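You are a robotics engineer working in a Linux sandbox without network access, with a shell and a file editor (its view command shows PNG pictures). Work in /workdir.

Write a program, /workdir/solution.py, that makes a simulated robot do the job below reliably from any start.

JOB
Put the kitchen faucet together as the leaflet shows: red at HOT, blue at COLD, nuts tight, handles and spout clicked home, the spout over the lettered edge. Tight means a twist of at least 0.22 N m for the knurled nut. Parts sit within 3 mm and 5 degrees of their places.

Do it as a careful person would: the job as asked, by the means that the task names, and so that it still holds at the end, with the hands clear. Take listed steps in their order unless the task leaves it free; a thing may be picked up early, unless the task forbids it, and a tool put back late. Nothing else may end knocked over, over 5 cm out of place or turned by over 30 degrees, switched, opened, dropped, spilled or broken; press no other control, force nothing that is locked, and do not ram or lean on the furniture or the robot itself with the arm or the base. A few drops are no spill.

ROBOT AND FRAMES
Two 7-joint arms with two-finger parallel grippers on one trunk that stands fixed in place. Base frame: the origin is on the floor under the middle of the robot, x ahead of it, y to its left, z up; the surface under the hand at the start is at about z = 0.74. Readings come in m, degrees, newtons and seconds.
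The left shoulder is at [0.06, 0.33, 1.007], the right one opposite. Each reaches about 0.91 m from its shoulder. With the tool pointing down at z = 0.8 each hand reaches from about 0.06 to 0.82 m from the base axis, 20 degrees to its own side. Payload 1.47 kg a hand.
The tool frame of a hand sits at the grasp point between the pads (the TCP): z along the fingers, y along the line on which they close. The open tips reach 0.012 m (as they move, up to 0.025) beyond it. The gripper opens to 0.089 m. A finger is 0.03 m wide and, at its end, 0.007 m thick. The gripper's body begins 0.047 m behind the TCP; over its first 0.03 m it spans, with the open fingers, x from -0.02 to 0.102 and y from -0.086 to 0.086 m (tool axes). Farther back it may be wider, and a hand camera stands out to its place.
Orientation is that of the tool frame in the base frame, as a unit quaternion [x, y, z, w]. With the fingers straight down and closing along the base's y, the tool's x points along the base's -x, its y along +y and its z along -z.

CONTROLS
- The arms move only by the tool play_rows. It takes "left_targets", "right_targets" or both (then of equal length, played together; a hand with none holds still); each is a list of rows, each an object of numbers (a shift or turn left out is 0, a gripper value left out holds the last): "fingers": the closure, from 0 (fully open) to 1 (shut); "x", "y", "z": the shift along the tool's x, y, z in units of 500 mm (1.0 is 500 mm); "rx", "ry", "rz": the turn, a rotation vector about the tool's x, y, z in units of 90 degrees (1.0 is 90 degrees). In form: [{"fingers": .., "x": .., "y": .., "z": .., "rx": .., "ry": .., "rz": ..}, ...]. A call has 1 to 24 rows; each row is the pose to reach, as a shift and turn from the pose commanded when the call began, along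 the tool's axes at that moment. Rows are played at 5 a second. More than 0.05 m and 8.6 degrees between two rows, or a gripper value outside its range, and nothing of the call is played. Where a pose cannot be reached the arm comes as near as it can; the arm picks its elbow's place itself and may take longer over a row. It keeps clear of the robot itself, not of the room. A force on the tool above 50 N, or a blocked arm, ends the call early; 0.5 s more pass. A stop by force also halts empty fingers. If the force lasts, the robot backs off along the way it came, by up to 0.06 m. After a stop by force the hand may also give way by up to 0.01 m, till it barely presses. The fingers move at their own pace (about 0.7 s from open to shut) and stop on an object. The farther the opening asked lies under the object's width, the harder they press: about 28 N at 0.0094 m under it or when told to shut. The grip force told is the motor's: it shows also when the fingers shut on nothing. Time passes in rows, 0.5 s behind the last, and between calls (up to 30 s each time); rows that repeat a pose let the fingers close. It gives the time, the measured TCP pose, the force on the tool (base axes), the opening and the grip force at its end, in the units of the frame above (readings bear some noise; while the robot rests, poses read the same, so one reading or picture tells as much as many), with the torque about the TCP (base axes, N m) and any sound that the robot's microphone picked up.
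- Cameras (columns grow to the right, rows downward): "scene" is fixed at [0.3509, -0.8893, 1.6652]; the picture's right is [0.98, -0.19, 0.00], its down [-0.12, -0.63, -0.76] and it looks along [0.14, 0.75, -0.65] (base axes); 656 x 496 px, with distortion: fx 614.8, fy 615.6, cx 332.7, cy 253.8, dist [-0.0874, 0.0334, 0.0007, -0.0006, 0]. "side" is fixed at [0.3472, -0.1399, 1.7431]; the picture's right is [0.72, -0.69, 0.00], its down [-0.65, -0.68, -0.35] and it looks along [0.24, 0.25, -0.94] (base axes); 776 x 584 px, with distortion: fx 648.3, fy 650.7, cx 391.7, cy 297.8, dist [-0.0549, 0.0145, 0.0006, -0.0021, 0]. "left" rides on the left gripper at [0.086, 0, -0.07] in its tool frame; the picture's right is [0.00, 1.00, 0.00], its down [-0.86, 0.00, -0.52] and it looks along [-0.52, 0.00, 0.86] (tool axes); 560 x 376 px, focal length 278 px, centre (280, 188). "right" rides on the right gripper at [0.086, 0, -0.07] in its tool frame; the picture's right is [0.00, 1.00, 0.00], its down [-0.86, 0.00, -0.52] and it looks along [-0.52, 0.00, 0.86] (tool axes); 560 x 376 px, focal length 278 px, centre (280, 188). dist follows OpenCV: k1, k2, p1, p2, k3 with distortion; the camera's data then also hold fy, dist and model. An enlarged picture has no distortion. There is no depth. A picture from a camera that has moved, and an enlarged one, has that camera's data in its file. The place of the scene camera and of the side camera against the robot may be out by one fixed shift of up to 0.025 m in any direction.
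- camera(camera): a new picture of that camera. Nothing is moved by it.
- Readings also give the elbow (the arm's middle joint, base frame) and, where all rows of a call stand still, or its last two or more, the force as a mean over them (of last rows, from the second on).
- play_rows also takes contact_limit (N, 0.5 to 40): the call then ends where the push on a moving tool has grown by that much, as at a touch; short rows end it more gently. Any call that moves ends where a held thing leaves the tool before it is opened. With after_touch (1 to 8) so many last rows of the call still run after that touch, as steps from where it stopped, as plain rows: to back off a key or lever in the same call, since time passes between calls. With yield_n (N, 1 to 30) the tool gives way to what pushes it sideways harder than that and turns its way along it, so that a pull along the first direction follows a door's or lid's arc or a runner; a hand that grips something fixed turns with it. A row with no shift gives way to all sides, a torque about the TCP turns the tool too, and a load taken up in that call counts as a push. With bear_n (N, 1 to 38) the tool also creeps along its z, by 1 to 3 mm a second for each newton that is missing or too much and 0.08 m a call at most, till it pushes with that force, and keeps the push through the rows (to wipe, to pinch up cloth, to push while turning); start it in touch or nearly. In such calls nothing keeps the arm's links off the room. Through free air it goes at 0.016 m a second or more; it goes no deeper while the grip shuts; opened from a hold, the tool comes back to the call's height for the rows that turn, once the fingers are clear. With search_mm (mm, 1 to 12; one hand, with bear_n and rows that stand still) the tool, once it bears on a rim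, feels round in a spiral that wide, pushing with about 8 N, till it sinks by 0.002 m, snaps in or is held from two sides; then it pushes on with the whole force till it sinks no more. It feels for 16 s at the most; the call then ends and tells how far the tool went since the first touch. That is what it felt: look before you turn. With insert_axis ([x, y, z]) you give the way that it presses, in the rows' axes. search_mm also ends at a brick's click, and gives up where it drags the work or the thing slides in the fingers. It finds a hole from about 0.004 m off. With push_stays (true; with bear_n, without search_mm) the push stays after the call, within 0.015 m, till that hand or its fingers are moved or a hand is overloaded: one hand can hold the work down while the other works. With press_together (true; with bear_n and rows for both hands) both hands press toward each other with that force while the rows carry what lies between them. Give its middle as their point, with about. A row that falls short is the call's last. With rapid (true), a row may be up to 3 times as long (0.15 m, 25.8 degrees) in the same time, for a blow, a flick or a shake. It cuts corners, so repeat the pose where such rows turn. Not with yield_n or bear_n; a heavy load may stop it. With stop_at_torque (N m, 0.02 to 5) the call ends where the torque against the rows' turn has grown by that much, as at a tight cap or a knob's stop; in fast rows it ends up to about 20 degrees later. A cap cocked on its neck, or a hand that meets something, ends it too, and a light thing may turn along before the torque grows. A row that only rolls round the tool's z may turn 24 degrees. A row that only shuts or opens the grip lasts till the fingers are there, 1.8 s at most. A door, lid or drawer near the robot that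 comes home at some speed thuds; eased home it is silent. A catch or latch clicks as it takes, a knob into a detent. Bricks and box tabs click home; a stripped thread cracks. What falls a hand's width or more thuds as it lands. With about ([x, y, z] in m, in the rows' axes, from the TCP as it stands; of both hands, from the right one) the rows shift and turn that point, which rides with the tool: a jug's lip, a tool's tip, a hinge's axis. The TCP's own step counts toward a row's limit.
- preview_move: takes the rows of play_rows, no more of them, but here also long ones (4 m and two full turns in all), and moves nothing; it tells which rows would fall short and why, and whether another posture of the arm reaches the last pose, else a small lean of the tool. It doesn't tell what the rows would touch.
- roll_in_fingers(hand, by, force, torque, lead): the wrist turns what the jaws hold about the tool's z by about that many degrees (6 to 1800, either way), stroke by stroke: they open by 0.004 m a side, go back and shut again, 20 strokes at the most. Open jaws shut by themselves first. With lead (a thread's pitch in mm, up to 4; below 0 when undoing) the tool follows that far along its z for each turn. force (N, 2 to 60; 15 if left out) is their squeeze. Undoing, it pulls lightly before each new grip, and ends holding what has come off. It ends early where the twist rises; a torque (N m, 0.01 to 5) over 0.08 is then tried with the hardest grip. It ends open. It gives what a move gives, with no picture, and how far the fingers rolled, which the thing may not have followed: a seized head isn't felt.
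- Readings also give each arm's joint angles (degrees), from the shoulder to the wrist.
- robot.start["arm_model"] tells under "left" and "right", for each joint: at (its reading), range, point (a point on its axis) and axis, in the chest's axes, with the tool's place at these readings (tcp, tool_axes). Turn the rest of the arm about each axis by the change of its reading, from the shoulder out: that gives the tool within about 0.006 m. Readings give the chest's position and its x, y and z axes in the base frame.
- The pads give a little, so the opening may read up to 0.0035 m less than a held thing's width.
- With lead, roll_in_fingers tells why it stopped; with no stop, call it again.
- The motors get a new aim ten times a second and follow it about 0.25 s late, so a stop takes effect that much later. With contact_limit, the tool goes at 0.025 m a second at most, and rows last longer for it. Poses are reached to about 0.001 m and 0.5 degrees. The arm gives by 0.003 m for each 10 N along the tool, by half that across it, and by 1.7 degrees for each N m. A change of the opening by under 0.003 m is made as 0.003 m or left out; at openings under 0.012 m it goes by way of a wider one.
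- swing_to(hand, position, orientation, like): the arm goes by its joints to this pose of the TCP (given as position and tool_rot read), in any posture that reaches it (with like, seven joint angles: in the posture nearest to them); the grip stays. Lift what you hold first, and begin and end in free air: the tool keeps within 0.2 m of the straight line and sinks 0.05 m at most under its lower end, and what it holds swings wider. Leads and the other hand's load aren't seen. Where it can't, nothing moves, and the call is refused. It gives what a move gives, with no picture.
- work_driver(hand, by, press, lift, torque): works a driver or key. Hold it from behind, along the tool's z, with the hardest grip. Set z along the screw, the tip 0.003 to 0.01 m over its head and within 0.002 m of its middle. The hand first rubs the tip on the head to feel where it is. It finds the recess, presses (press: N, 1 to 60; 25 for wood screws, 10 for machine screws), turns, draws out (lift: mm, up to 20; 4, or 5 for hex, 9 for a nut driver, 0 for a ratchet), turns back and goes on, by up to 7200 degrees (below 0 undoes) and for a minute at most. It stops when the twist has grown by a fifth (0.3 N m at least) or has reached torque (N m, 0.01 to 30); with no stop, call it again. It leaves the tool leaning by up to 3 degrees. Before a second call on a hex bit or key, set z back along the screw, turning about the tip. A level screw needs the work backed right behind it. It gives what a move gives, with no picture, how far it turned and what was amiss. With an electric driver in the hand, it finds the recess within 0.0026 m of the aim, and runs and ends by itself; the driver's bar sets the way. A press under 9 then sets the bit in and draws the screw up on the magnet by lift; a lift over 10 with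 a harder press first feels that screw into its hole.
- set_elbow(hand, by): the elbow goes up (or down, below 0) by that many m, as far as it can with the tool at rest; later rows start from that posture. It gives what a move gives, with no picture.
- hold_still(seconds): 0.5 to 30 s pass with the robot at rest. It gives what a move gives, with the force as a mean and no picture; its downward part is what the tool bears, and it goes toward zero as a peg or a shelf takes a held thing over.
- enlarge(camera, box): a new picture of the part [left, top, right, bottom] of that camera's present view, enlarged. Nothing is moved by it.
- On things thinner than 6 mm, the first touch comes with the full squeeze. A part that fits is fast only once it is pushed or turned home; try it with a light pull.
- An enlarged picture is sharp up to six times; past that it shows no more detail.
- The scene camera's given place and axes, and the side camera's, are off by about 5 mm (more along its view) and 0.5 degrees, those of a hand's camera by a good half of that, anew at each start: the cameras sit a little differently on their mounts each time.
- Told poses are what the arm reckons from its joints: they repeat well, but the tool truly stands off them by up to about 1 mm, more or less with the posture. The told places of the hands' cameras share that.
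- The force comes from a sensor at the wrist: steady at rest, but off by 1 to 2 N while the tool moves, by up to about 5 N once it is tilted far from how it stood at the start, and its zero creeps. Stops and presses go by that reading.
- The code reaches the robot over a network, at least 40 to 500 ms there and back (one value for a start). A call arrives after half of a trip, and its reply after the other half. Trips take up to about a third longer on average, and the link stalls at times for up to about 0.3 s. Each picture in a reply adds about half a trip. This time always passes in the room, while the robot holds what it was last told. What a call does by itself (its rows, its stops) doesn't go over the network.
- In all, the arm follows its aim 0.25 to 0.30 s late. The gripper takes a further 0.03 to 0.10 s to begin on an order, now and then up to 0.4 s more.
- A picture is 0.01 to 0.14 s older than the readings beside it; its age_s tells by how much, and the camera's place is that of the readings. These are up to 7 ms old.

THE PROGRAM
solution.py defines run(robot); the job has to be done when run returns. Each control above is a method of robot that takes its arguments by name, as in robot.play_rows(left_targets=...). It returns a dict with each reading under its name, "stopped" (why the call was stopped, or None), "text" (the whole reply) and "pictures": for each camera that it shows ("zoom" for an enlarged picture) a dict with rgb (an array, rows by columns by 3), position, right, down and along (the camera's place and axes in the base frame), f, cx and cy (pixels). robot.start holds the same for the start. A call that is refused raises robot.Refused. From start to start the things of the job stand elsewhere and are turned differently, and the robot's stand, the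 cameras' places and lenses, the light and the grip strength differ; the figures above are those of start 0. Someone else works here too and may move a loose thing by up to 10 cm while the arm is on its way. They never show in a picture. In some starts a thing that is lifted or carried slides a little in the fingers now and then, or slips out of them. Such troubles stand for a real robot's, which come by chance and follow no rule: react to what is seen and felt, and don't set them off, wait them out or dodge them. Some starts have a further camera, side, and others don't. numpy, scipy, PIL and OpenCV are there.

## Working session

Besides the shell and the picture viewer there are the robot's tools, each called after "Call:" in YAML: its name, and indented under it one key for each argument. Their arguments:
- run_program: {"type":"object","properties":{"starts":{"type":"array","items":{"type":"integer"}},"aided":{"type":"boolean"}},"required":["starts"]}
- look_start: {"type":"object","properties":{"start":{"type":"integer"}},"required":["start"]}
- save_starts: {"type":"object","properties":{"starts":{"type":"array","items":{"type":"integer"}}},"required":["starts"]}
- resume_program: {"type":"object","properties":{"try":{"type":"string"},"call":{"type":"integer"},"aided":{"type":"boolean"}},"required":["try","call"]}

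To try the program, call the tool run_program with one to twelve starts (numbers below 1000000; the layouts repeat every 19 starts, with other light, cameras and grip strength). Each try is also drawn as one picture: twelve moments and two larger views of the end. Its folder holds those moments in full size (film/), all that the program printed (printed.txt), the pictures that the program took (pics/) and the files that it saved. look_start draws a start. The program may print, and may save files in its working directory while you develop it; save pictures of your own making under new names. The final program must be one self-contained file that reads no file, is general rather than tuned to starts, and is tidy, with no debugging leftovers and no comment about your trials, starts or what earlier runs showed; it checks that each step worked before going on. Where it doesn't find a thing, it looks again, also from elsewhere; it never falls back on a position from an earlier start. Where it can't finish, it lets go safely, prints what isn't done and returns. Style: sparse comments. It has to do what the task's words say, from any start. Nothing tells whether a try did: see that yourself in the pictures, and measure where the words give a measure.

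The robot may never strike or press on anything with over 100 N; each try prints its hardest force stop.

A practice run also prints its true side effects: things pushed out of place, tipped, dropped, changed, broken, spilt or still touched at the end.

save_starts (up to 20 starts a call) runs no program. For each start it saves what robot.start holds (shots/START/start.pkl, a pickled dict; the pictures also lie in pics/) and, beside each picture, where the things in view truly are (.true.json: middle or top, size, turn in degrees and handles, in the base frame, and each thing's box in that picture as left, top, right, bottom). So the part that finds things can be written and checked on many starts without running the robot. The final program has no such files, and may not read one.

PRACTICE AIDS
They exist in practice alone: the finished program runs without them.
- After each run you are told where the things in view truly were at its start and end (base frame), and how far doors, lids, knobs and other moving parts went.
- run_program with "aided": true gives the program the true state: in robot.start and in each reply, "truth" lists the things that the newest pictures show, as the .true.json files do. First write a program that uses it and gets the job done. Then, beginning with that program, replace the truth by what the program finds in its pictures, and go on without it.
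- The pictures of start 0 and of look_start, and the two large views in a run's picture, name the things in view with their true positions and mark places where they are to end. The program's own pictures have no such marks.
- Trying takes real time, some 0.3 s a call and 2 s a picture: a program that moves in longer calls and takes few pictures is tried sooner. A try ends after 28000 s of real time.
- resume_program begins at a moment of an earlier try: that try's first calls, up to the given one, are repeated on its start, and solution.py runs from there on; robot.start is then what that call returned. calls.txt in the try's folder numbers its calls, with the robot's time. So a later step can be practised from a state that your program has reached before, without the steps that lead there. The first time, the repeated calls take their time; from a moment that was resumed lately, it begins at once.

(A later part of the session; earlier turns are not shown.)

```bash
cd /workdir; ls; wc -l src/*.py; ls runs | tail -20; cat build.sh; cat devnote.py; cat x_askew.py
```

```text
__pycache__
ba0.py
build.sh
cal0.pkl
cal2_0.pkl
cal2_10.pkl
cal_0.pkl
cal_10.pkl
dev.py
devnote.py
ed.py
exp.py
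fing.pkl
loader.py
meas.py
mont.py
mounts.pkl
o1.txt
o2.txt
par.sh
pics
runs
shots
sl.py
solution.py
sp_0.pkl
sp_10.pkl
spout0.pkl
src
src_025
src_026
start0
survey_collect.py
t1.py
t10.py
t11.py
t12.py
t13.py
t14.py
t15.py
t16.py
t17.py
t18.py
t19.py
t2.py
t20.py
t21.py
t22.py
t23.py
t24.py
t25.py
t26.py
t27.py
t28.py
t29.py
t3.py
t30.py
t31.py
t4.py
t5.py
t6.py
t7.py
t8.py
t9.py
t_kin.py
v
x_askew.py
x_probe.py
x_swivel.py
xl.py
xlib.py
   105 src/a_geometry.py
   248 src/b_arm.py
   195 src/c_shapes.py
   404 src/d_vision.py
   250 src/e_parts.py
   285 src/f_bench.py
   177 src/g_plan.py
   427 src/h_job.py
  2091 total
026_start42
026_start43
026_start46
026_start48
027_start0
028_start0
029_start0
029_start40
029_start41
029_start46
029_start48
029_start50
029_start51
029_start52
030_start0
030_start40
030_start41
030_start48
030_start50
030_start51
#!/bin/bash
# dev build: sources + notes
cat src/*.py devnote.py $1 > solution.py
python -c "import ast;ast.parse(open('solution.py').read())"
# dev only: prints notes, compares fits with the truth, keeps the views
import pickle as _pk, time as _tm
np.set_printoptions(precision=2,suppress=True,linewidth=200)
_D=dict(job=None,n=0,truth={})
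_F=open('notes.txt','w')
def _p(*a,**k): print(*a,file=_F,flush=True)
_init=Job.__init__
def _i(self,robot):
    _D['job']=self;_init(self,robot)
Job.__init__=_i
_call=Arm.call
def _c(self,control,**k):
    load,self.load=self.load,None
    r=_call(self,control,**k)
    self.load=load
    if r.get('truth'): _D['truth']=r['truth']
    st=r.get('stopped')
    if r.get('heard') or (st and control!='roll_in_fingers'): _p('    [%s %s t=%.0f p=%s] %s | %s'%(self.name,control,r['clock'],self.pose[:3,3]/MM,(st or '').split('; the comm')[0].replace('the force on the tool changed by as much as was asked','touch')[:110],r.get('heard') or ''))
    if load: self.check_hold(st or '')
    return r
Arm.call=_c
def note(*a):
    if len(a)==5 and isinstance(a[1],Part):
        tag,p,pose,su,views=a
        if pose is None: pose=np.eye(4)
        prior=pose if p.pose is None else p.pose
        key={'hot handle':'red cap','cold handle':'blue cap','hot nut':'nut','cold nut':'nut','spout':'faucet spout'}.get(p.name,p.name)
        c=carry(pose,p.shape.middle);t=[t for t in _D['truth'] if key in t['name']]
        tr=''
        if t:
            t=min(t,key=lambda t:np.linalg.norm(c-t['centre']));tr='| true-fit %s yaw %s tilt %s'%((t['centre']-c)/MM,t.get('yaw'),t.get('tilt'))
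        _p('  %s#%d %s s=%.2f d=%s r=%s yaw %.1f tilt %.1f %s'%(tag,_D['n'],p.name,su,(c-carry(prior,p.shape.middle))/MM,turn_of(pose@inverse(prior)),heading(pose[:,0]),angle_between(pose[:3,2],EZ),tr))
        if views:
            J=_D['job'];V=[]
            for v in views:
                w=dict(v.__dict__);w['levels']={};V.append(w)
            _pk.dump(dict(tag=tag,name=p.name,prior=p.pose,pose=pose,views=V,poses=[q.pose for q in J.parts],lost=[q.lost for q in J.parts],fixed=[(x.low,x.high,y) for x,y in J.fixed],done=[q.done for q in J.parts],body=J.body,holder=J.holder,hands=[(x.pose,x.width) for x in J.arms],truth=_D['truth']),open('n%03d.pkl'%_D['n'],'wb'))
            _D['n']+=1
    else:
        _p('  ',*[('%.3f'%x if isinstance(x,float) else x) for x in a])
# dev hook: the first fitting of the spout is turned by 6 degrees
_ins=Job.insert
def _in(self,arm,goal,landmark):
    if arm.load is self.spout and landmark[0] is not HOLDER and not self.spout.fittings: goal=goal@spun(EZ*6)
    return _ins(self,arm,goal,landmark)
Job.insert=_in
```

```bash
cd /workdir; cat src/a_geometry.py src/b_arm.py
```

```text
"""Puts the kitchen faucet together: deck plate, cartridges, nuts, handles, collar, spout."""
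from collections import namedtuple
from functools import lru_cache
from itertools import combinations, product

import cv2
import numpy as np
from scipy.optimize import least_squares
from scipy.spatial import ConvexHull
from scipy.spatial.distance import cdist
from scipy.spatial.transform import Rotation

MM = 0.001
TABLE = 0.74
EX, EY, EZ = np.eye(3)
RANDOM = np.random.default_rng(0)


class Trouble(Exception):
    """A step did not work; it may be tried again."""


class Hopeless(Exception):
    """The job cannot go on."""


# ---------------------------------------------------------------- geometry

def unit(v):
    v = np.asarray(v, float)
    return v / np.maximum(np.linalg.norm(v, axis=-1, keepdims=True), 1e-12)


def turn(vector):
    """Rotation matrix of a rotation vector in degrees."""
    return cv2.Rodrigues(np.radians(np.asarray(vector, float)))[0]


def turn_of(matrix):
    return Rotation.from_matrix(matrix[..., :3, :3]).as_rotvec(degrees=True)


def frame(position=(0, 0, 0), rotation=None):
    pose = np.eye(4)
    pose[:3, 3] = position
    if rotation is not None:
        pose[:3, :3] = rotation
    return pose


def spun(vector):
    return frame(rotation=turn(vector))


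def inverse(pose):
    return frame(-pose[:3, :3].T @ pose[:3, 3], pose[:3, :3].T)


def carry(pose, points):
    return np.asarray(points) @ pose[:3, :3].T + pose[:3, 3]


def shifted(pose, by):
    return frame(pose[:3, 3] + by, pose[:3, :3])


def backed(pose, by):
    return shifted(pose, -by * pose[:3, 2])


def angle_between(a, b):
    return float(np.degrees(np.arccos(np.clip(unit(a) @ unit(b), -1, 1))))


def aligning(a, b):
    """The least rotation that takes direction a to direction b."""
    axis = np.cross(a, b)
    if np.linalg.norm(axis) < 1e-9:
        axis = np.cross(a, EX if abs(unit(a)[0]) < 0.9 else EY)
    return turn(unit(axis) * angle_between(a, b))


def gap(a, b):
    """Distance and angle between two poses."""
    return (float(np.linalg.norm(a[:3, 3] - b[:3, 3])),
            float(np.linalg.norm(turn_of(a[:3, :3].T @ b[:3, :3]))))


def straight(start, goal, step):
    """Poses on the straight way, the start left out."""
    length, angle = gap(start, goal)
    swing = turn_of(goal[:3, :3] @ start[:3, :3].T)
    return [frame(start[:3, 3] + share * (goal[:3, 3] - start[:3, 3]), turn(swing * share) @ start[:3, :3])
            for share in np.linspace(0, 1, int(max(length / step, angle / 5)) + 2)[1:]]


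def heading(v):
    return float(np.degrees(np.arctan2(v[1], v[0])))


def hand_axes(yaw, pitch=0.0):
    """Fingers down, pitched so that they point to the heading yaw; the camera trails."""
    return turn(EZ * yaw) @ turn(-EY * pitch) @ np.diag([-1.0, 1.0, -1.0])


# ---------------------------------------------------------------- arms

OPEN = 0.0887
SIDES = {"left": 1.0, "right": -1.0}
CAMERA = frame((0.086, 0, -0.07), np.array([[0, -0.857, -0.515], [1, 0, 0], [0, -0.515, 0.857]]))


def tip_reach(width):
    """How far the fingertips stand beyond the TCP at an opening."""
    link = 0.0355 - (OPEN - width) / 2
    return float(np.sqrt(0.055 ** 2 - link ** 2) - 0.030)


def chain(a, b, radius, count=4):
    return [(*point, radius) for point in np.linspace(a, b, count)]


@lru_cache(maxsize=None)
def gripper_balls(millimetres):
    """Balls (x, y, z, radius) that fill the gripper at an opening, in the tool's frame."""
    half, tip = millimetres / 2, tip_reach(millimetres * MM) / MM
    elbow = (0, 44 + 0.72 * half, -40 - 0.014 * half ** 2)
    side = [(x, half + 3.2, tip - z, 3.2) for x in np.linspace(-12.3, 12.3, 6) for z in (3.2, 8, 13, 18, 24, 30, 36)]
    side += [(x, half + y, tip - 0.5, 0.5) for x in (-15, 15) for y in (0.5, 6)]
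    side += [(x, half + 9.5, tip - z, 4) for x in (-5, 0, 5) for z in range(12, 40, 5)]
    side += chain((0, half + 11, tip - 44), elbow, 11) + chain(elbow, (0, 40, -95), 11)[1:]
    side += chain((0, half + 7, tip - 48), (0, 14, -54), 7)
    side += [(x, y, z, 16) for x in (-6, 16) for y in (11, 34) for z in (-64, -88)] + [(3, 18, -125, 35)]
    middle = [(-42, 0, -100, 24), (91, 0, -81, 24), (0, 0, -165, 40), (0, 0, -205, 42)]
    middle += chain((38, 0, -120), (80, 0, -90), 11)
    return np.vstack([side, np.array(side) * (1, -1, 1, 1), middle]) * MM


def hand_balls(pose, width):
    balls = gripper_balls(round(min(width, OPEN) / MM))
    return np.c_[carry(pose, balls[:, :3]), balls[:, 3]]


class Arm:
    """One arm: its kinematics, readings and moves. Its load is a part, `held` that part's pose in the hand."""

    def __init__(self, robot, readings, name):
        self.robot, self.readings, self.name, self.side = robot, readings, name, SIDES[name]
        model = readings["arm_model"][name]
        chest = frame(readings["chest position"], np.array(readings["chest axes"]).T)
        self.points = carry(chest, model["point"])
        self.axes = unit(model["axis"]) @ chest[:3, :3].T
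        self.zero = np.array(model["at"])
        self.limits = np.array(model["range"])
        self.home = chest @ frame(model["tcp"], np.array(model["tool_axes"]).T)
        self.shoulder = self.points[0]
        self.aim = self.pose
        self.mount = np.eye(4)
        self.snaps = 0
        self.load = self.held = self.gripped = None

    def read(self, what):
        return np.array(self.readings[f"{self.name}_{what}"], float)

    @property
    def pose(self):
        return frame(self.read("position"), Rotation.from_quat(self.read("tool_rot")).as_matrix())

    @property
    def eye(self):
        return (self.pose @ CAMERA)[:3, 3]

    @property
    def width(self):
        return max(float(self.read("width")), 0.0)

    def forward(self, joints):
        pose, points, axes = np.eye(4), [], []
        for point, axis, angle in zip(self.points, self.axes, joints - self.zero):
            points.append(carry(pose, point))
            axes.append(pose[:3, :3] @ axis)
            rotation = turn(axis * angle)
            pose = pose @ frame(point - rotation @ point, rotation)
        return pose @ self.home, np.array(points), np.array(axes)

    def link_balls(self, joints):
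        _, points, axes = self.forward(joints)
        corner = points[4] - axes[4] * (axes[4] @ (points[4] - points[3]))
        return np.array(chain(points[1], points[2], 0.058, 6)[2:] + chain(points[3], points[4], 0.055, 6)
                        + chain(corner, points[4], 0.05, 6)[:4] + chain(points[4], points[6], 0.048, 3)[1:])

    def balls(self):
        return np.vstack([hand_balls(self.pose, self.width), self.link_balls(self.read("joint angles"))])

    def solve(self, pose, margin=0.0):
        """Joint angles with the elbow up for a pose, or None; margin is spare reach."""
        wrist = pose[:3, 3] - 0.247 * pose[:3, 2] - self.shoulder
        if not 0.2 < np.linalg.norm(wrist) < 0.725 - margin:
            return None
        joints = np.array([-self.side * heading(wrist), 25, 0, 80, 0, 70, 0], float)
        moving = [0, 1, 3, 4, 5, 6]
        now, _, axes = self.forward(joints)
        joints[6] = turn_of(pose[:3, :3] @ (aligning(now[:3, 2], pose[:3, 2]) @ now[:3, :3]).T) \
            @ pose[:3, 2] * np.sign(axes[6] @ now[:3, 2])
        for _ in range(40):
            now, points, axes = self.forward(joints)
            error = np.r_[pose[:3, 3] - now[:3, 3],
                          0.3 * cv2.Rodrigues(pose[:3, :3] @ now[:3, :3].T)[0].ravel()]
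            if np.linalg.norm(error) < 0.05 * MM:
                joints[[4, 6]] = (joints[[4, 6]] + 180) % 360 - 180
                inside = np.all((joints > self.limits[:, 0] + 1 + 400 * margin)
                                & (joints < self.limits[:, 1] - 1 - 400 * margin))
                spare = 0.647 - np.linalg.norm(points[4] - self.shoulder)
                return joints if inside and spare > margin else None
            jacobian = np.hstack([np.cross(axes, now[:3, 3] - points), 0.3 * axes])[moving].T
            step = np.degrees(np.linalg.solve(jacobian.T @ jacobian + 2e-5 * np.eye(6),
                                              jacobian.T @ error))
            joints[moving] += step * min(1.0, 20 / np.abs(step).max())
            joints[3] = max(joints[3], 27)
        return None

    def within_reach(self, pose):
        """The pose, drawn toward the shoulder as far as it takes to reach it."""
        for _ in range(25):
            if self.solve(pose, 0.005) is not None:
                break
            pose = shifted(pose, unit((self.shoulder - pose[:3, 3]) * (1, 1, 0)) * 0.01)
        return pose

    def sweep(self, way, step):
        """Joint angles along a list of postures, a step or its like in angle apart."""
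        postures = []
        for start, goal in zip(way, way[1:]):
            poses = [self.forward(joints)[0] for joints in np.linspace(start, goal, 7)]
            length, angle = np.max([gap(a, b) for a, b in zip(poses, poses[1:])], axis=0) * 6
            postures += list(np.linspace(start, goal, int(max(length, angle / 200) / step) + 2)[1:])
        return postures

    def call(self, control, **arguments):
        try:
            reply = getattr(self.robot, control)(**arguments)
        except self.robot.Refused as refusal:
            raise Trouble(f"{control} was refused: {refusal}") from None
        self.readings.update(reply)
        self.snaps += ("snap" in str(reply.get("heard"))) - ("pop" in str(reply.get("heard")))
        if self.load:
            self.check_hold(reply.get("stopped") or "")
        return reply

    def check_hold(self, stopped):
        part, before, self.gripped = self.load, self.gripped, self.width
        part.pose = self.pose @ self.held
        if "left the tool" in stopped or self.width < 0.003:
            self.load, part.lost = None, True
            raise Trouble(f"the {part.name} slipped out of the fingers")
        if abs(self.width - before) > 0.004:
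            raise Trouble(f"the {part.name} has turned in the fingers")

    def targets(self, poses, width=None):
        rows = []
        for pose in poses:
            step = inverse(self.aim) @ pose
            values = np.r_[step[:3, 3] / 0.5, turn_of(step) / 90]
            rows.append(dict(zip(("x", "y", "z", "rx", "ry", "rz"), map(float, values))))
            if width is not None:
                rows[-1]["fingers"] = float(np.clip(1 - width / OPEN, 0, 1))
        return {self.name + "_targets": rows}

    def can_follow(self, poses):
        """Asks the robot whether it would let the hand go through the poses."""
        text = self.call("preview_move", **self.targets(poses))["text"]
        note("preview", self.name, len(poses), text[:400]) if "every row is in reach" not in text else 0
        return "every row is in reach" in text

    def play(self, poses, width=None, **options):
        """Plays poses as rows; returns why the call was stopped, if it was."""
        stopped = self.call("play_rows", **self.targets(poses, width), **options)["stopped"]
        self.aim = poses[-1]
        if stopped or "bear_n" in options:
            self.settle()
        return stopped

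    def follow(self, poses, width=None, **options):
        """Goes through the poses and comes to rest; later moves count from where the hand truly is."""
        poses = poses + poses[-1:] * 2
        for first in range(0, len(poses) - 2, 21):
            stopped = self.play(poses[first:first + (23 if len(poses) - first < 24 else 21)], width, **options)
            if stopped:
                return stopped
            if gap(self.pose, self.aim)[0] > 0.015:
                self.settle()
                break
        self.aim = self.pose
        return None

    def move(self, goal, touch=None):
        """A straight move, which ends at a touch of that many newtons."""
        return self.follow(straight(self.aim, goal, 0.012), **({"contact_limit": touch} if touch else {}))

    def reach(self, goal, touch=None):
        """A straight move that makes up for what the hand fell short."""
        for _ in range(3):
            stopped = self.move(goal, touch)
            if stopped or gap(self.pose, goal)[0] < 0.5 * MM and gap(self.pose, goal)[1] < 0.4:
                return stopped
        return None

    def swing(self, goal):
        """Goes by the joints, which restores the posture with the elbow up."""
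        quaternion = Rotation.from_matrix(goal[:3, :3]).as_quat()
        self.call("swing_to", hand=self.name, position=goal[:3, 3].tolist(),
                  orientation=quaternion.tolist(), like=self.solve(goal).tolist())
        self.settle()

    def raise_elbow(self):
        """The elbow drifts as the hand turns; this brings it back to the top."""
        if abs(self.read("joint angles")[2]) > 20:
            self.call("set_elbow", hand=self.name, by=0.3)
            self.aim = self.pose

    def settle(self):
        self.call("hold_still", seconds=0.5)
        self.aim = self.pose

    def grip(self, width):
        self.play([self.aim], width)
        self.settle()

    def push(self, by, limit, zero, home=None):
        """Goes down (up, if `by` is negative) in steps, steering against the arm's give.

        It ends after that way, at the limit of force, at a snap, or once it bears hard below the
        height `home`. The force is counted from `zero`. Returns how far it went.
        """
        line, snaps, way = self.pose, self.snaps, np.sign(by)
        height, sliding = line[2, 3], 0.0
        for _ in range(60):
            force, before, height = self.read("mean force") - zero, height, self.pose[2, 3]
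            sliding = force[2] if before - height > 0.002 else sliding
            note("  push", (self.pose[:3, 3] - line[:3, 3]) / MM, force, self.read("torque"), self.snaps - snaps)
            if way * force[2] > limit or way * (line[2, 3] - height) > abs(by) or self.snaps > snaps:
                break
            if home and height < home and force[2] > sliding + 9:
                break
            line = shifted(line, force * (0.1 * MM, 0.1 * MM, 0))
            step = 0.8 * (line - self.pose)[:3, 3] * (1, 1, 0) - way * 0.003 * EZ
            rotation = turn(0.8 * turn_of(line[:3, :3] @ self.pose[:3, :3].T)) @ self.aim[:3, :3]
            if self.play([frame(self.aim[:3, 3] + step, rotation)] * 3):
                break
        self.move(self.pose)
        return abs(line[2, 3] - self.pose[2, 3])
```

```bash
cd /workdir; cat src/c_shapes.py; 
```

```text
# ---------------------------------------------------------------- shapes
# A piece has a signed distance and edge samples: point, tangent and, for the outline of a
# round surface, its signed radius. Pieces are given in millimetres.

def line_edges(a, b, radius=0.0, step=2.5 * MM):
    a, b = np.asarray(a, float), np.asarray(b, float)
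    count = int(np.clip(np.linalg.norm(b - a) / step, 2, 30))
    points = a + (np.arange(count)[:, None] + 0.5) / count * (b - a)
    return np.vstack([np.hstack([points, np.tile([*unit(b - a), r], (count, 1))])
                      for r in ({radius, -radius})])


def circle_edges(radius, height):
    count = int(np.clip(radius * 2.5 / MM, 14, 40))
    angles = np.arange(count) * 2 * np.pi / count
    cos, sin, zero = np.cos(angles), np.sin(angles), np.zeros(count)
    return np.stack([radius * cos, radius * sin, zero + height, -sin, cos, zero, zero], axis=1)


def place_edges(pose, edges):
    return np.hstack([carry(pose, edges[:, :3]), edges[:, 3:6] @ pose[:3, :3].T, edges[:, 6:]])


def segment_distance(points, starts, ends):
    offset, along = points[:, None] - starts, ends - starts
    share = np.clip(np.einsum("nmi,mi->nm", offset, along) / (along ** 2).sum(1), 0, 1)
    offset -= share[..., None] * along
    return np.sqrt(np.einsum("nmi,nmi->nm", offset, offset).min(1))


class Lathe:
    """A closed profile of (radius, height) turned about an axis."""

    def __init__(self, profile, at=(0, 0, 0), axis=EZ, bands=()):
        self.profile = np.array(profile, float) * MM
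        self.next = np.roll(self.profile, -1, axis=0)
        self.pose = frame(np.array(at) * MM, aligning(EZ, axis))
        edges = [circle_edges(r, z) for r, z in [*self.profile, *(np.array(bands) * MM)] if r > 0]
        edges += [line_edges(EZ * z0, EZ * z1, r0) for (r0, z0), (r1, z1) in zip(self.profile, self.next)
                  if r0 == r1 > 0 and z1 - z0 > 3 * MM]
        self.edges = place_edges(self.pose, np.vstack(edges))

    def distance(self, points):
        local = carry(inverse(self.pose), points)
        flat = np.stack([np.hypot(local[:, 0], local[:, 1]), local[:, 2]], axis=1)
        skin = (self.profile[:, 0] > 0) | (self.next[:, 0] > 0)
        (r0, z0), (r1, z1) = self.profile[skin].T, self.next[skin].T
        r, z = flat[:, :1], flat[:, 1:]
        crossings = ((z0 > z) != (z1 > z)) & (r < r0 + (z - z0) * (r1 - r0) / (z1 - z0 + 1e-12))
        sign = 1 - 2 * (crossings.sum(1) % 2)
        return sign * segment_distance(flat, self.profile[skin], self.next[skin])


class Block:
    """A box between two corners; its upper edges may be rounded."""

    def __init__(self, low, high, rounding=0.0):
        low, high = np.array(low) * MM, np.array(high) * MM
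        self.middle, self.half, self.rounding = (low + high) / 2, abs(high - low) / 2, rounding * MM
        signs = np.array([[-1, -1], [1, -1], [1, 1], [-1, 1], [-1, -1]])
        top = self.middle + (self.half - self.rounding) * np.c_[signs, np.ones(5)]
        foot = self.middle + self.half * np.c_[signs, -np.ones(5)]
        self.corners = np.vstack([top[:4], foot[:4]])
        self.edges = np.vstack([line_edges(top[i], top[i + 1], self.rounding) for i in range(4)]
                               + [line_edges(foot[i], foot[i + 1]) for i in range(4)])

    def distance(self, points):
        beyond = abs(points - self.middle) - self.half + self.rounding
        return np.linalg.norm(np.maximum(beyond, 0), axis=1) + np.minimum(beyond.max(1), 0) - self.rounding


class Pipe:
    """A round tube along a path."""

    def __init__(self, path, radius):
        self.path, self.radius = np.array(path, float) * MM, radius * MM
        self.edges = np.vstack([line_edges(a, b, self.radius, 4 * MM)
                                for a, b in zip(self.path, self.path[1:])])

    def distance(self, points):
        return segment_distance(points, self.path[:-1], self.path[1:]) - self.radius


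class Placed:
    """A shape as a piece of a larger one."""

    def __init__(self, shape, pose):
        self.shape, self.pose, self.edges = shape, pose, place_edges(pose, shape.edges)

    def distance(self, points):
        return self.shape.distance(carry(inverse(self.pose), points))


class Balls:
    """A heap of balls (x, y, z, radius), in metres."""

    def __init__(self, balls):
        self.balls = balls

    def distance(self, points, _=None):
        return (cdist(points, self.balls[:, :3]) - self.balls[:, 3]).min(1, initial=1.0)


class Shape:
    """A rigid union of pieces. Marks are further edges on it, paint lists (point, colour), and
    the sketch is the few edges that a coarse search goes by."""

    def __init__(self, pieces, marks=(), paint=(), sketch=None):
        self.pieces = pieces
        edges = np.vstack([piece.edges for piece in pieces] + list(marks))
        reach = abs(edges[:, 6:]) * np.sqrt(1 - np.minimum(edges[:, 3:6] ** 2, 1))
        self.low, self.high = (edges[:, :3] - reach).min(0), (edges[:, :3] + reach).max(0)
        self.middle = (self.low + self.high) / 2
        self.edges = edges[(edges[:, 6] != 0) | (self.distance(edges[:, :3]) > -0.4 * MM)]
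        self.sketch = self.edges[::max(1, len(self.edges) // 80)] if sketch is None else sketch
        self.paint = np.array([point for point, _ in paint], float).reshape(-1, 3) * MM
        self.colours = np.array([colour for _, colour in paint], int)
        across = unit(np.cross(self.edges[:, 3:6], [0.3, 0.9, 0.2])) * self.edges[:, 6:]
        self.skin = np.vstack([self.edges[:, :3] + across,
                               self.edges[:, :3] + np.cross(self.edges[:, 3:6], across)])[::3]

    def distance(self, points, within=0.02):
        """Signed distance; beyond `within` it is only a lower bound."""
        result = np.linalg.norm(np.maximum(abs(points - self.middle) - (self.high - self.low) / 2, 0), axis=1)
        near = result <= within
        if near.any():
            result[near] = np.min([piece.distance(points[near]) for piece in self.pieces], axis=0)
        return result


def outline(corners):
    corners = np.array(corners, float) * MM
    return np.vstack([line_edges(a, b) for a, b in zip(corners, np.roll(corners, -1, axis=0))])


def hole_edges(radius, at):
    return place_edges(frame(np.array(at) * MM), circle_edges(radius * MM, 0))


RED, BLUE, BRASS, DARK = range(4)

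# The body's frame: on the table under the middle post, x away from the lettering, y toward HOT.
SPAN, SLAB_TOP, POST_TOP = 101.6, 50, 90
POST = [(10.5, 60), (15, 60), (15, 88.7), (13.7, POST_TOP), (11.7, POST_TOP), (10.5, 88.8)]
BODY = Shape(
    [Block((-64.5, -160, 22), (54, 160, SLAB_TOP), 1), Block((-17.5, -118, SLAB_TOP), (17.5, 118, 60), 1.5)]
    + [Lathe(POST, (0, y, 0)) for y in (SPAN, 0, -SPAN)],
    [outline([(x, y + dy, SLAB_TOP) for x, dy in ((-59, -27), (-35, -27), (-35, 27), (-59, 27))])
     for y in (102, -102)],
    [((x, side * y, SLAB_TOP), colour) for side, colour in ((1, RED), (-1, BLUE))
     for x in (-54, -40) for y in (81, 102, 123)] + [((0, y, 60), BRASS) for y in (-70, -35, 35, 70)])
HOLDER = Shape([Block((-30, -24, 0), (30, 24, 25.5))], [hole_edges(10.2, (0, 0, 25.5))])
RACK = Shape([Block((-65, -22, 0), (65, 22, 12))], [hole_edges(10.6, (x, 0, 12)) for x in (-40, 40)])
PLATE = Shape([Block((-27, -130, 0), (27, 130, 16), 2)],
              [hole_edges(16.4, (0, y, 16)) for y in (SPAN, 0, -SPAN)])
NUT = Shape([Lathe([(15, 0), (21, 0), (21, 18), (19.2, 19.7), (6.3, 19.7), (6.3, 15.5), (15, 15.5)])],
            paint=[((0, 0, 18), DARK)])
COLLAR = Shape([Lathe([(16.2, 0), (20.4, 0), (20.4, 22.5), (19.4, 23.5), (16.2, 23.5)])])


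def cartridge_shape(colour):
    profile = [(0, 0), (9, 0), (10, 1), (10, 28), (14, 28), (14, 30.5), (5, 30.5), (5, 55), (3.8, 56), (0, 56)]
    return Shape([Lathe(profile, bands=[(10, 4), (10, 7)])],
                 paint=[((0, 0, z), colour) for z in (14, 22)] + [((0, 0, z), BRASS) for z in (46, 52)])


def handle_shape(colour):
    hub = [(5.3, 0), (15, 0), (15, 12), (11, 16), (11, 30.5), (9.5, 32.5), (8.3, 32.5), (8.3, 34),
           (0, 34), (0, 18), (5.3, 18)]
    spoke = [(0, 9), (5, 9), (5, 26.5), (3.5, 28), (0, 28)]
    return Shape([Lathe(hub)] + [Lathe(spoke, (0, 0, 25), axis) for axis in (EX, EY, -EX, -EY)],
                 paint=[((x, y, 34), colour) for x in (-3, 3) for y in (-3, 3)])


# The spout's frame: at the end of its plug, z up the shank, the outlet toward -x.
TUBE, BEND, BEND_HEIGHT = 9, 50, 136


def on_bend(degrees):
    angle = np.radians(degrees)
    return np.array([BEND * (np.cos(angle) - 1), 0, BEND_HEIGHT + BEND * np.sin(angle)])


SPINE = np.array([*((0, 0, z) for z in (45, 70, 95, 120)), *map(on_bend, range(0, 181, 10)),
                  (-2 * BEND, 0, 125), (-2 * BEND, 0, 112)]) * MM
OUTLET = Lathe([(0, 0), (10.5, 0), (10.5, 18), (0, 18)], (-2 * BEND, 0, 103))
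CROOK = Shape([Pipe([*map(on_bend, range(60, 181, 15)), (-2 * BEND, 0, 121)], TUBE), OUTLET])
SPOUT = Shape(
    [Lathe([(0, 0), (9, 0), (10, 1), (10, 28), (19.5, 28), (19.5, 33), (14.5, 38), (0, 38)],
           bands=[(10, 7), (10, 9.3), (10, 15), (10, 17.3)]),
     Pipe([(0, 0, 39), *map(on_bend, range(0, 181, 15)), (-2 * BEND, 0, 121)], TUBE), OUTLET],
    paint=[((0, 0, z), BRASS) for z in (4, 12, 21)],
    sketch=np.c_[(SPINE[1:] + SPINE[:-1]) / 2, unit(np.diff(SPINE, axis=0))])
```

```bash
cd /workdir; cat src/d_vision.py; 
```

```text
# ---------------------------------------------------------------- pictures

class View:
    """A picture with its camera; `free` is how many millimetres it sees before the robot is in the way."""

    def __init__(self, picture, hand=None, mount=np.eye(4)):
        self.rgb, self.f, self.hand = picture["rgb"], float(picture["f"]), hand
        self.centre = np.array([picture["cx"], picture["cy"]]) - 0.5
        axes = np.stack([picture["right"], picture["down"], picture["along"]], axis=1)
        self.told = frame(picture["position"], Rotation.from_matrix(axes).as_matrix())
        self.free = np.pad(np.full(np.array(self.rgb.shape[:2]) - 6, 9000, np.uint16), 3)
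        self.levels = {}
        self.set_mount(mount)

    @property
    def clear(self):
        return (self.free > 2000).astype(np.uint8)

    def set_mount(self, mount):
        self.pose = self.told @ mount
        self.eye = self.pose[:3, 3]

    def project(self, points):
        local = (points - self.eye) @ self.pose[:3, :3]
        depth = np.maximum(local[..., 2], 1e-3)
        return self.centre + self.f * local[..., :2] / depth[..., None], depth

    def rays(self, pixels):
        return np.c_[(pixels - self.centre) / self.f, np.ones(len(pixels))] @ self.pose[:3, :3].T

    def shows(self, points):
        pixels, depth = self.project(points)
        return depth < sample(self.free, pixels, cv2.INTER_NEAREST) * MM

    def hide(self, balls):
        pixels, depth = self.project(balls[:, :3])
        for k in np.argsort(-depth):
            if depth[k] > balls[k, 3] and abs(pixels[k]).max() < 1e4:
                radius = (balls[k, 3] + 1.5 * MM) * self.f / depth[k]
                cv2.circle(self.free, pixels[k].astype(int).tolist(), int(radius), round(depth[k] / MM), -1)

    def level(self, k):
        """The picture, halved k times."""
        if k not in self.levels:
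            self.levels[k] = (cv2.pyrDown(self.level(k - 1) if k > 1 else self.rgb) if k
                              else cv2.GaussianBlur(self.rgb, (0, 0), 0.6))
        return self.levels[k]

    def contour(self, edges):
        return edges[:, :3] + edges[:, 6:] * unit(np.cross(edges[:, 3:6], self.eye - edges[:, :3]))


def sample(image, pixels, how=cv2.INTER_LINEAR):
    grid = np.clip(pixels, -1e4, 1e4).astype(np.float32).reshape(-1, 2)
    count = len(grid)
    grid = np.vstack([grid, np.zeros((512 - count % 512, 2), np.float32)]).reshape(-1, 512, 2)
    values = cv2.remap(image, grid, None, how)
    return values.reshape(-1, *image.shape[2:])[:count].reshape(pixels.shape[:-1] + image.shape[2:])


def distance_to(solids, points, within=0.02):
    result = np.full(len(points), 1.0)
    for shape, pose in solids:
        result = np.minimum(result, shape.distance(carry(inverse(pose), points), within))
    return result


SIGHT_STEPS = np.r_[0.8, 1.6, 2.6, 4, 6, 8.5, 11.5, np.arange(15, 80, 5.0), np.arange(80, 200, 12.0)] * MM


def in_sight(view, points, solids):
    seen = view.shows(points)
    steps = points[seen, None] + SIGHT_STEPS[:, None] * unit(view.eye - points[seen])[:, None]
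    depth = distance_to(solids, steps.reshape(-1, 3), 0).reshape(-1, len(SIGHT_STEPS))
    seen[seen] = depth.min(1) > -0.25 * MM
    return seen


def edge_candidates(view, edges, spread):
    """For each sample: the picture's edges across it, as offsets in metres and weights."""
    points = view.contour(edges)
    pixels, depth = view.project(points)
    along = unit(view.project(points + 1e-4 * edges[:, 3:6])[0] - pixels)
    normals = np.stack([-along[:, 1], along[:, 0]], axis=1)
    normals[((pixels - view.project(edges[:, :3])[0]) * normals).sum(1) < 0] *= -1
    scale = view.f / depth
    k = int(np.clip(np.floor(np.log2(min(spread, 2.5 * MM) * np.median(scale) / 1.6)), 0, 3))
    per_metre = np.median(scale) / 2 ** k
    reach = int(np.ceil((3 * spread + 4 * MM) * per_metre)) + 2
    steps = np.arange(-reach, reach + 1.0)
    spots = pixels[:, None] / 2 ** k + steps[:, None] * normals[:, None]
    strips = [sample(view.level(k), spots + tap * along[:, None]).astype(np.float32) for tap in (-1.5, 0, 1.5)]
    profile = sum(strips) / 3
    across = (((profile[:, 2:] - profile[:, :-2]) / 2) ** 2).mean(2)
    askew = (((strips[2] - strips[0])[:, 1:-1] / 3) ** 2).mean(2)
    strength = np.sqrt(across)
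    before, here, after = strength[:, :-2], strength[:, 1:-1], strength[:, 2:]
    peak = (here >= before) & (here > after)
    shift = np.where(peak, 0.5 * (before - after) / np.minimum(before - 2 * here + after, -1e-6), 0)
    weights = peak * (np.maximum(across - 5 * askew, 0) / (across + FAINT ** 2))[:, 1:-1]
    # Highlights run inside a shiny tube; its outline is the edge with none close outside it.
    outer = np.zeros_like(weights)
    for by in range(2, int(OUTER * MM * per_metre) + 1):
        outer[:, :-by] = np.maximum(outer[:, :-by], weights[:, by:])
    weights *= 1 - 0.9 * outer * (abs(edges[:, 6:]) > 3 * MM)
    return pixels, normals / scale[:, None], (steps[2:-2] + shift) * 2 ** k / scale[:, None], weights


FAINT, OUTER = 1.8, 5


def fit_edges(build, slack, views, solids, spreads):
    """Moves the edges build(x, view) onto those of the pictures; slack is the prior on x.

    Returns x and the support: how much more edge lies on the samples than beside them.
    """
    size = len(slack)
    x, support, firmness = np.zeros(size), 0.0, np.diag((MM / np.array(slack, float)) ** 2)
    sight = {}
    for spread in np.array(spreads) * MM:
        found = []
        for view in views:
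            edges = build(x, view)
            if view not in sight or spread > MM:
                sight[view] = in_sight(view, view.contour(edges), solids(x, view)) & (
                    np.linalg.norm(np.cross(edges[:, 3:6], unit(view.eye - edges[:, :3])), axis=1) > 0.25)
            seen = sight[view]
            if seen.sum() < 8:
                continue
            pixels, normals, offsets, weights = edge_candidates(view, edges[seen], spread)
            slopes = [((view.project(view.contour(build(x + step, view)[seen]))[0] - pixels) * normals).sum(1) / 0.1
                      for step in np.eye(size) * 0.1]
            beside = sum((weights * np.exp(-0.5 * ((offsets - by) / spread) ** 2)).max(1) / 2
                         for by in (-2.5 * MM, 2.5 * MM))
            order = np.argsort(-weights * np.exp(-0.1 * (offsets / spread) ** 2), axis=1)[:, :3]
            found.append((np.reshape(slopes, (size, len(pixels))).T, np.take_along_axis(offsets, order, 1),
                          np.take_along_axis(weights, order, 1), beside))
        if not found:
            return x, 0.0
        slopes, offsets, weights, beside = (np.concatenate(part) for part in zip(*found))
        step = np.zeros(size)
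        for _ in range(8):
            share = weights * np.exp(-0.5 * ((offsets - (slopes @ step)[:, None]) / spread) ** 2)
            trust = share.sum(1) + 1e-9
            target = (share * offsets).sum(1) / trust
            weighted = slopes.T * (trust / (trust + 0.3))
            step = np.linalg.solve(weighted @ slopes + firmness, weighted @ target - firmness @ x)
        x, support = x + step, float((share.max(1) - beside).sum() / (len(share) + 20))
    return x, support


# Slack along x, y, z in millimetres and about them in degrees.
LYING, LOOSE = (20, 20, 0, 0, 0, 20), (2, 2, 2, 3, 3, 9)
FINE = (2, 1.2, 0.7, 0.5)


def fit(shape, pose, views, slack, spreads=FINE, others=(), pivot=None):
    """Fits a shape's pose to the pictures; returns it with its support. The slack is along the pivot's axes."""
    free = np.flatnonzero(slack)
    pivot = frame(carry(pose, shape.middle)) if pivot is None else pivot
    rest = inverse(pivot) @ pose
    cache = {}

    def moved(x):
        change = np.zeros(6)
        change[free] = x
        return pivot @ frame(change[:3] * MM, turn(change[3:])) @ rest

    def build(x, _):
        if x.tobytes() not in cache:
            cache[x.tobytes()] = place_edges(moved(x), shape.edges)
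        return cache[x.tobytes()]

    x, support = fit_edges(build, np.array(slack)[free], views,
                           lambda x, _: [(shape, moved(x)), *others], spreads)
    return moved(x), support


def best_of(fits):
    return max(fits, key=lambda each: each[1])


def calibrate(views):
    """How the two hand cameras truly sit, and the points in space of features that views share."""
    sift = cv2.SIFT_create(400, contrastThreshold=0.02)
    features = []
    for view in views:
        grey, pixels, marks = cv2.cvtColor(view.rgb, cv2.COLOR_RGB2GRAY), [], []
        for left, top in product((0, 560), (0, 376)):
            tile = np.s_[top:top + 376, left:left + 560]
            points, found = sift.detectAndCompute(grey[tile], view.clear[tile])
            pixels += [np.add(point.pt, (left - 0.25, top - 0.25)) for point in points]
            marks += list(found) if points else []
        features.append((np.c_[(pixels - view.centre) / view.f, np.ones(len(pixels))], marks))
    pairs = []
    for i, j in combinations(range(len(views)), 2):
        (rays_a, marks_a), (rays_b, marks_b) = features[i], features[j]
        likeness = unit(marks_a) @ unit(marks_b).T
        second, best = np.partition(likeness, -2, axis=1)[:, -2:].T
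        pairs += [(i, j, rays_a[k], rays_b[likeness[k].argmax()])
                  for k in np.flatnonzero(1 - best < 0.62 * (1 - second))]
    if len(pairs) < 100:
        raise Trouble("too few features to calibrate the hand cameras")
    first, second, rays_a, rays_b = map(np.array, zip(*pairs))
    told = np.array([view.told for view in views])
    hands = [list(SIDES).index(view.hand) for view in views]

    def mounts(x):
        return np.array([frame(part[:3] * MM, turn(part[3:])) for part in x.reshape(2, 6)])

    def meet(x):
        poses = told @ mounts(x)[hands]
        a = np.einsum("nij,nj->ni", poses[first, :3, :3], rays_a)
        b = np.einsum("nij,nj->ni", poses[second, :3, :3], rays_b)
        base, normal = poses[second, :3, 3] - poses[first, :3, 3], np.cross(a, b)
        square = (normal ** 2).sum(1)
        s, t = ((np.cross(base, ray) * normal).sum(1) / square for ray in (b, a))
        miss = (base * normal).sum(1) / np.sqrt(square) / np.hypot(s, t) * 556
        return miss, poses[first, :3, 3] + a * s[:, None], np.minimum(s, t)

    x = np.zeros(12)
    miss, points, depth = meet(x)
    good = (abs(miss) < 25) & (depth > 0.1) & (depth < 0.7) & (points[:, 2] > TABLE - 0.05)
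    for scale in (4, 1.2, 0.5):
        x = least_squares(lambda x: np.r_[meet(x)[0][good], x * np.tile([0.1, 0.1, 0.1, 1, 1, 1], 2)], x,
                          loss="cauchy", f_scale=scale).x
    miss, points, _ = meet(x)
    return dict(zip(SIDES, mounts(x))), points[good & (abs(miss) < 1)]


def refit_mounts(mounts, body, views):
    """Refines the cameras' mounts with the faucet body, whose height is known, as the target."""
    def change(x, hand):
        part = x[6 * list(SIDES).index(hand):][:6]
        return frame(part[:3] * MM, turn(part[3:]))

    def placed(x, view):
        moved = body @ frame([x[12] * MM, x[13] * MM, 0], turn(EZ * x[14]))
        return view.pose @ inverse(view.pose @ change(x, view.hand)) @ moved

    x, _ = fit_edges(lambda x, view: place_edges(placed(x, view), BODY.edges),
                     [0.5, 0.5, 2, 0.05, 0.05, 0.05] * 2 + [9] * 3, views,
                     lambda x, view: [(BODY, placed(x, view))], (2, 1.2, 0.7, 0.5, 0.4))
    return {hand: mounts[hand] @ change(x, hand) for hand in SIDES}


def coloured_areas(view):
    """Warm and cool colour that is wider than any part, in the picture halved twice."""
    logs = np.log(view.level(2) + 10.0)
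    cool = logs[..., 2] - logs[..., 0]
    cool -= np.median(np.r_[cool[abs(cool) < 0.3], 0])
    size = int(0.034 * view.f / 4 / max(view.eye[2] - TABLE - 0.03, 0.1)) | 1
    disc = cv2.getStructuringElement(cv2.MORPH_ELLIPSE, (size, size))
    return [cv2.morphologyEx(cv2.medianBlur(np.uint8(sign * cool > 0.28), 5), cv2.MORPH_OPEN, disc)
            for sign in (-1, 1)]


def colour_shares(rgb):
    logs = np.log(rgb + 6.0)
    warm, cool = logs[..., 0] - logs[..., 1], logs[..., 2] - logs[..., 1]
    return np.clip(np.stack([np.minimum((warm - 0.5) / 0.25, (cool + 0.5) / 0.2), (cool - 0.25) / 0.2,
                             np.minimum((-cool - 0.42) / 0.15, (0.62 - warm) / 0.1),
                             (40 - rgb.max(-1)) / 15], axis=-1), 0, 1)


def tint(shape, pose, views):
    """How much of each colour the pictures show at a shape's red or blue paint."""
    points = carry(pose, shape.paint[shape.colours <= BLUE])
    seen = [sample(view.level(0), view.project(points)[0])[view.shows(points)] for view in views]
    return colour_shares(np.vstack(seen).astype(float)).sum(0) / (sum(map(len, seen)) + 1e-9)


def picture_features(view, blur, known):
    """Edge direction (as a doubled angle), business and colours, blurred by that many pixels."""
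    k = int(np.clip(np.floor(np.log2(blur / 1.5)), 0, 3))
    image = view.level(k).astype(np.float32)
    gx, gy = (cv2.Scharr(image, -1, *d, scale=1 / 32) for d in ((1, 0), (0, 1)))
    xx, xy, yy = (gx * gx).mean(2), (gx * gy).mean(2), (gy * gy).mean(2)
    edges = np.dstack([yy - xx, -2 * xy, xx + yy]) / (xx + yy + 3.0 ** 2)[..., None]
    maps = np.dstack([edges, colour_shares(image), np.ones_like(xx)]) * view.clear[::2 ** k, ::2 ** k, None]
    if known:
        wide = cv2.resize(cv2.dilate(sum(coloured_areas(view)), None, iterations=2), xx.shape[::-1])
        maps[wide > 0] *= np.float32([0] * 7 + [0.3])
        explained = np.zeros(xx.shape, np.uint8)
        for shape, pose in known:
            for piece in shape.pieces if shape is not SPOUT else ():
                pixels, depth = view.project(view.contour(place_edges(pose, piece.edges)))
                if (depth > 0.05).any():
                    cv2.fillConvexPoly(explained, cv2.convexHull((pixels[depth > 0.05] / 2 ** k).astype(np.int32)), 1)
        maps[cv2.dilate(explained, None) > 0] *= np.float32([0.6] * 3 + [0.1] * 4 + [0.6])
    return [cv2.GaussianBlur(maps[..., i:i + 4], (0, 0), blur / 2 ** k) for i in (0, 4)], k


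PAIRS = np.array([(0, 0), (1, 1), (2, 2), (0, 1), (0, 2), (1, 2)]).T


class Evidence:
    """What the pictures say about edges and colours, gathered in a grid of cells."""

    def __init__(self, views, low, high, step, known=()):
        self.low, self.high, self.step = np.array(low, float), np.array(high, float), step
        self.size = np.ceil((self.high - low) / step).astype(int) + 1
        cells = np.zeros((self.size.prod(), 13), np.float16)
        for view in views:
            maps, k = picture_features(view, 0.6 * step * view.f / max(view.eye[2] - TABLE - 0.03, 0.2), known)
            right, down, along = view.pose[:3, :3].T.astype(np.float32)
            for chunk, places in self.chunks(cells):
                pixels = view.project(places)[0].astype(np.float32)
                seen = np.flatnonzero(((pixels > 0) & (pixels < view.free.shape[::-1])).all(1))
                found = np.hstack([sample(half, pixels[seen] / 2 ** k) for half in maps])
                slant = ((pixels[seen] - view.centre) / view.f).astype(np.float32)
                u, v = right - slant[:, :1] * along, down - slant[:, 1:] * along
                a, b = found[:, :1] * u + found[:, 1:2] * v, found[:, 1:2] * u - found[:, :1] * v
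                chunk[seen, :12] += np.hstack([a[:, PAIRS[0]] * u[:, PAIRS[1]] + b[:, PAIRS[0]] * v[:, PAIRS[1]],
                                               found[:, 2:]])
                chunk[seen, 12] = np.maximum(chunk[seen, 12], found[:, 3 + BRASS])
        for chunk, places in self.chunks(cells):
            chunk[:, 12] = chunk[:, 7 + BRASS] - chunk[:, 12]
            chunk[:, :12] /= chunk[:, 11:12] + 0.25 * len(views)
            chunk[distance_to(known, places, 0.002) < 0] = 0
        self.grain, self.busy, self.colours, self.brass = cells[:, :6], cells[:, 6], cells[:, 7:11], cells[:, 12]

    def place(self, cells):
        return self.low + self.step * np.stack(np.unravel_index(cells, self.size), axis=-1)

    def chunks(self, cells):
        for first in range(0, len(cells), 20000):
            yield cells[first:first + 20000], self.place(np.arange(first, min(first + 20000, len(cells))))

    def cell(self, points):
        index = np.rint((points - self.low) / self.step).astype(np.int32)
        inside = ((index >= 0) & (index < self.size)).all(-1)
        return (index[..., 0] * self.size[1] + index[..., 1]) * self.size[2] + index[..., 2], inside

    def scores(self, shape, rotations, places):
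        """How well the shape fits at each rotation and place (one place each)."""
        result = [np.zeros(0)]
        for first in range(0, len(places), 1000):
            spins, at = rotations[first:first + 1000].transpose(0, 2, 1), places[first:first + 1000, None]
            cells, inside = self.cell(at + shape.sketch[:, :3] @ spins)
            tangents = (shape.sketch[:, 3:6] @ spins).astype(np.float32)
            wanted = tangents[..., PAIRS[0]] * tangents[..., PAIRS[1]] * np.float32([1, 1, 1, 2, 2, 2])
            score = (np.einsum("nmc,nmc->nm", self.grain[cells * inside].astype(np.float32), wanted) * inside).mean(1)
            if len(shape.paint):
                cells, inside = self.cell(at + shape.paint @ spins)
                score += 0.25 * (self.colours[cells * inside, shape.colours] * inside).mean(1)
            result.append(score)
        return np.concatenate(result)

    def search(self, shape, rotations, places, slack, count):
        """The best distinct poses near the given ones."""
        scores = self.scores(shape, rotations, places)
        order = np.argsort(-scores)[:20000]
        scores, rotations, places = scores[order], rotations[order], places[order]
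        middles, found = places + rotations @ shape.middle, []
        while len(found) < 3 * count and scores.max(initial=-1) > -1:
            best = scores.argmax()
            rotation, middle = rotations[best], middles[best]
            alike = rotations[:, :, 2] @ rotation[:, 2] > 0.8
            scores[alike & (np.linalg.norm(middles - middle, axis=1) < 0.015)] = -1
            for share in (1, 0.7, 0.5, 0.3, 0.2):
                change = RANDOM.normal(size=(250, 6)) * slack * share * (np.arange(250) > 0)[:, None]
                spins = Rotation.from_rotvec(change[:, 3:], degrees=True).as_matrix() @ rotation
                tried = self.scores(shape, spins, middle + change[:, :3] * MM - spins @ shape.middle)
                rotation, middle = spins[tried.argmax()], middle + change[tried.argmax(), :3] * MM
            found.append((tried.max(), frame(middle - rotation @ shape.middle, rotation)))
        poses = []
        for _, pose in sorted(found, key=lambda entry: -entry[0]):
            if all(gap(pose, other)[0] > 0.008 or angle_between(pose[:3, 2], other[:3, 2]) > 10 for other in poses):
                poses.append(pose)
        return poses[:count]

    def brass_spots(self, count):
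        """Where two or more pictures agree on brass that nothing known explains."""
        cells = np.argsort(-self.brass)[:5000]
        places = self.place(cells)
        for _ in range(count):
            if len(places):
                yield places[0]
                places = places[np.linalg.norm(places - places[0], axis=1) > 0.02]

    def strands(self, count):
        """The cells that most look like a piece of tube, with its direction."""
        cells = np.argsort(-(self.grain ** 2) @ np.float32([1, 1, 1, 2, 2, 2]))[:5 * count]
        tensors = np.zeros((len(cells), 3, 3))
        tensors[:, PAIRS[1], PAIRS[0]] = self.grain[cells]
        strengths, directions = np.linalg.eigh(tensors)
        best = np.argsort(-strengths[:, 2])[:count]
        return self.place(cells[best]), directions[best, :, 2]


def each_with_each(rotations, places):
    return np.repeat(rotations, len(places), axis=0), np.tile(places, (len(rotations), 1))


def yaws(angles):
    return np.array([turn(EZ * angle) for angle in angles])


def floor_grid(low, high, step):
    xs, ys = np.meshgrid(np.arange(low[0], high[0], step), np.arange(low[1], high[1], step))
    return np.c_[xs.ravel(), ys.ravel(), np.full(xs.size, TABLE)]
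```

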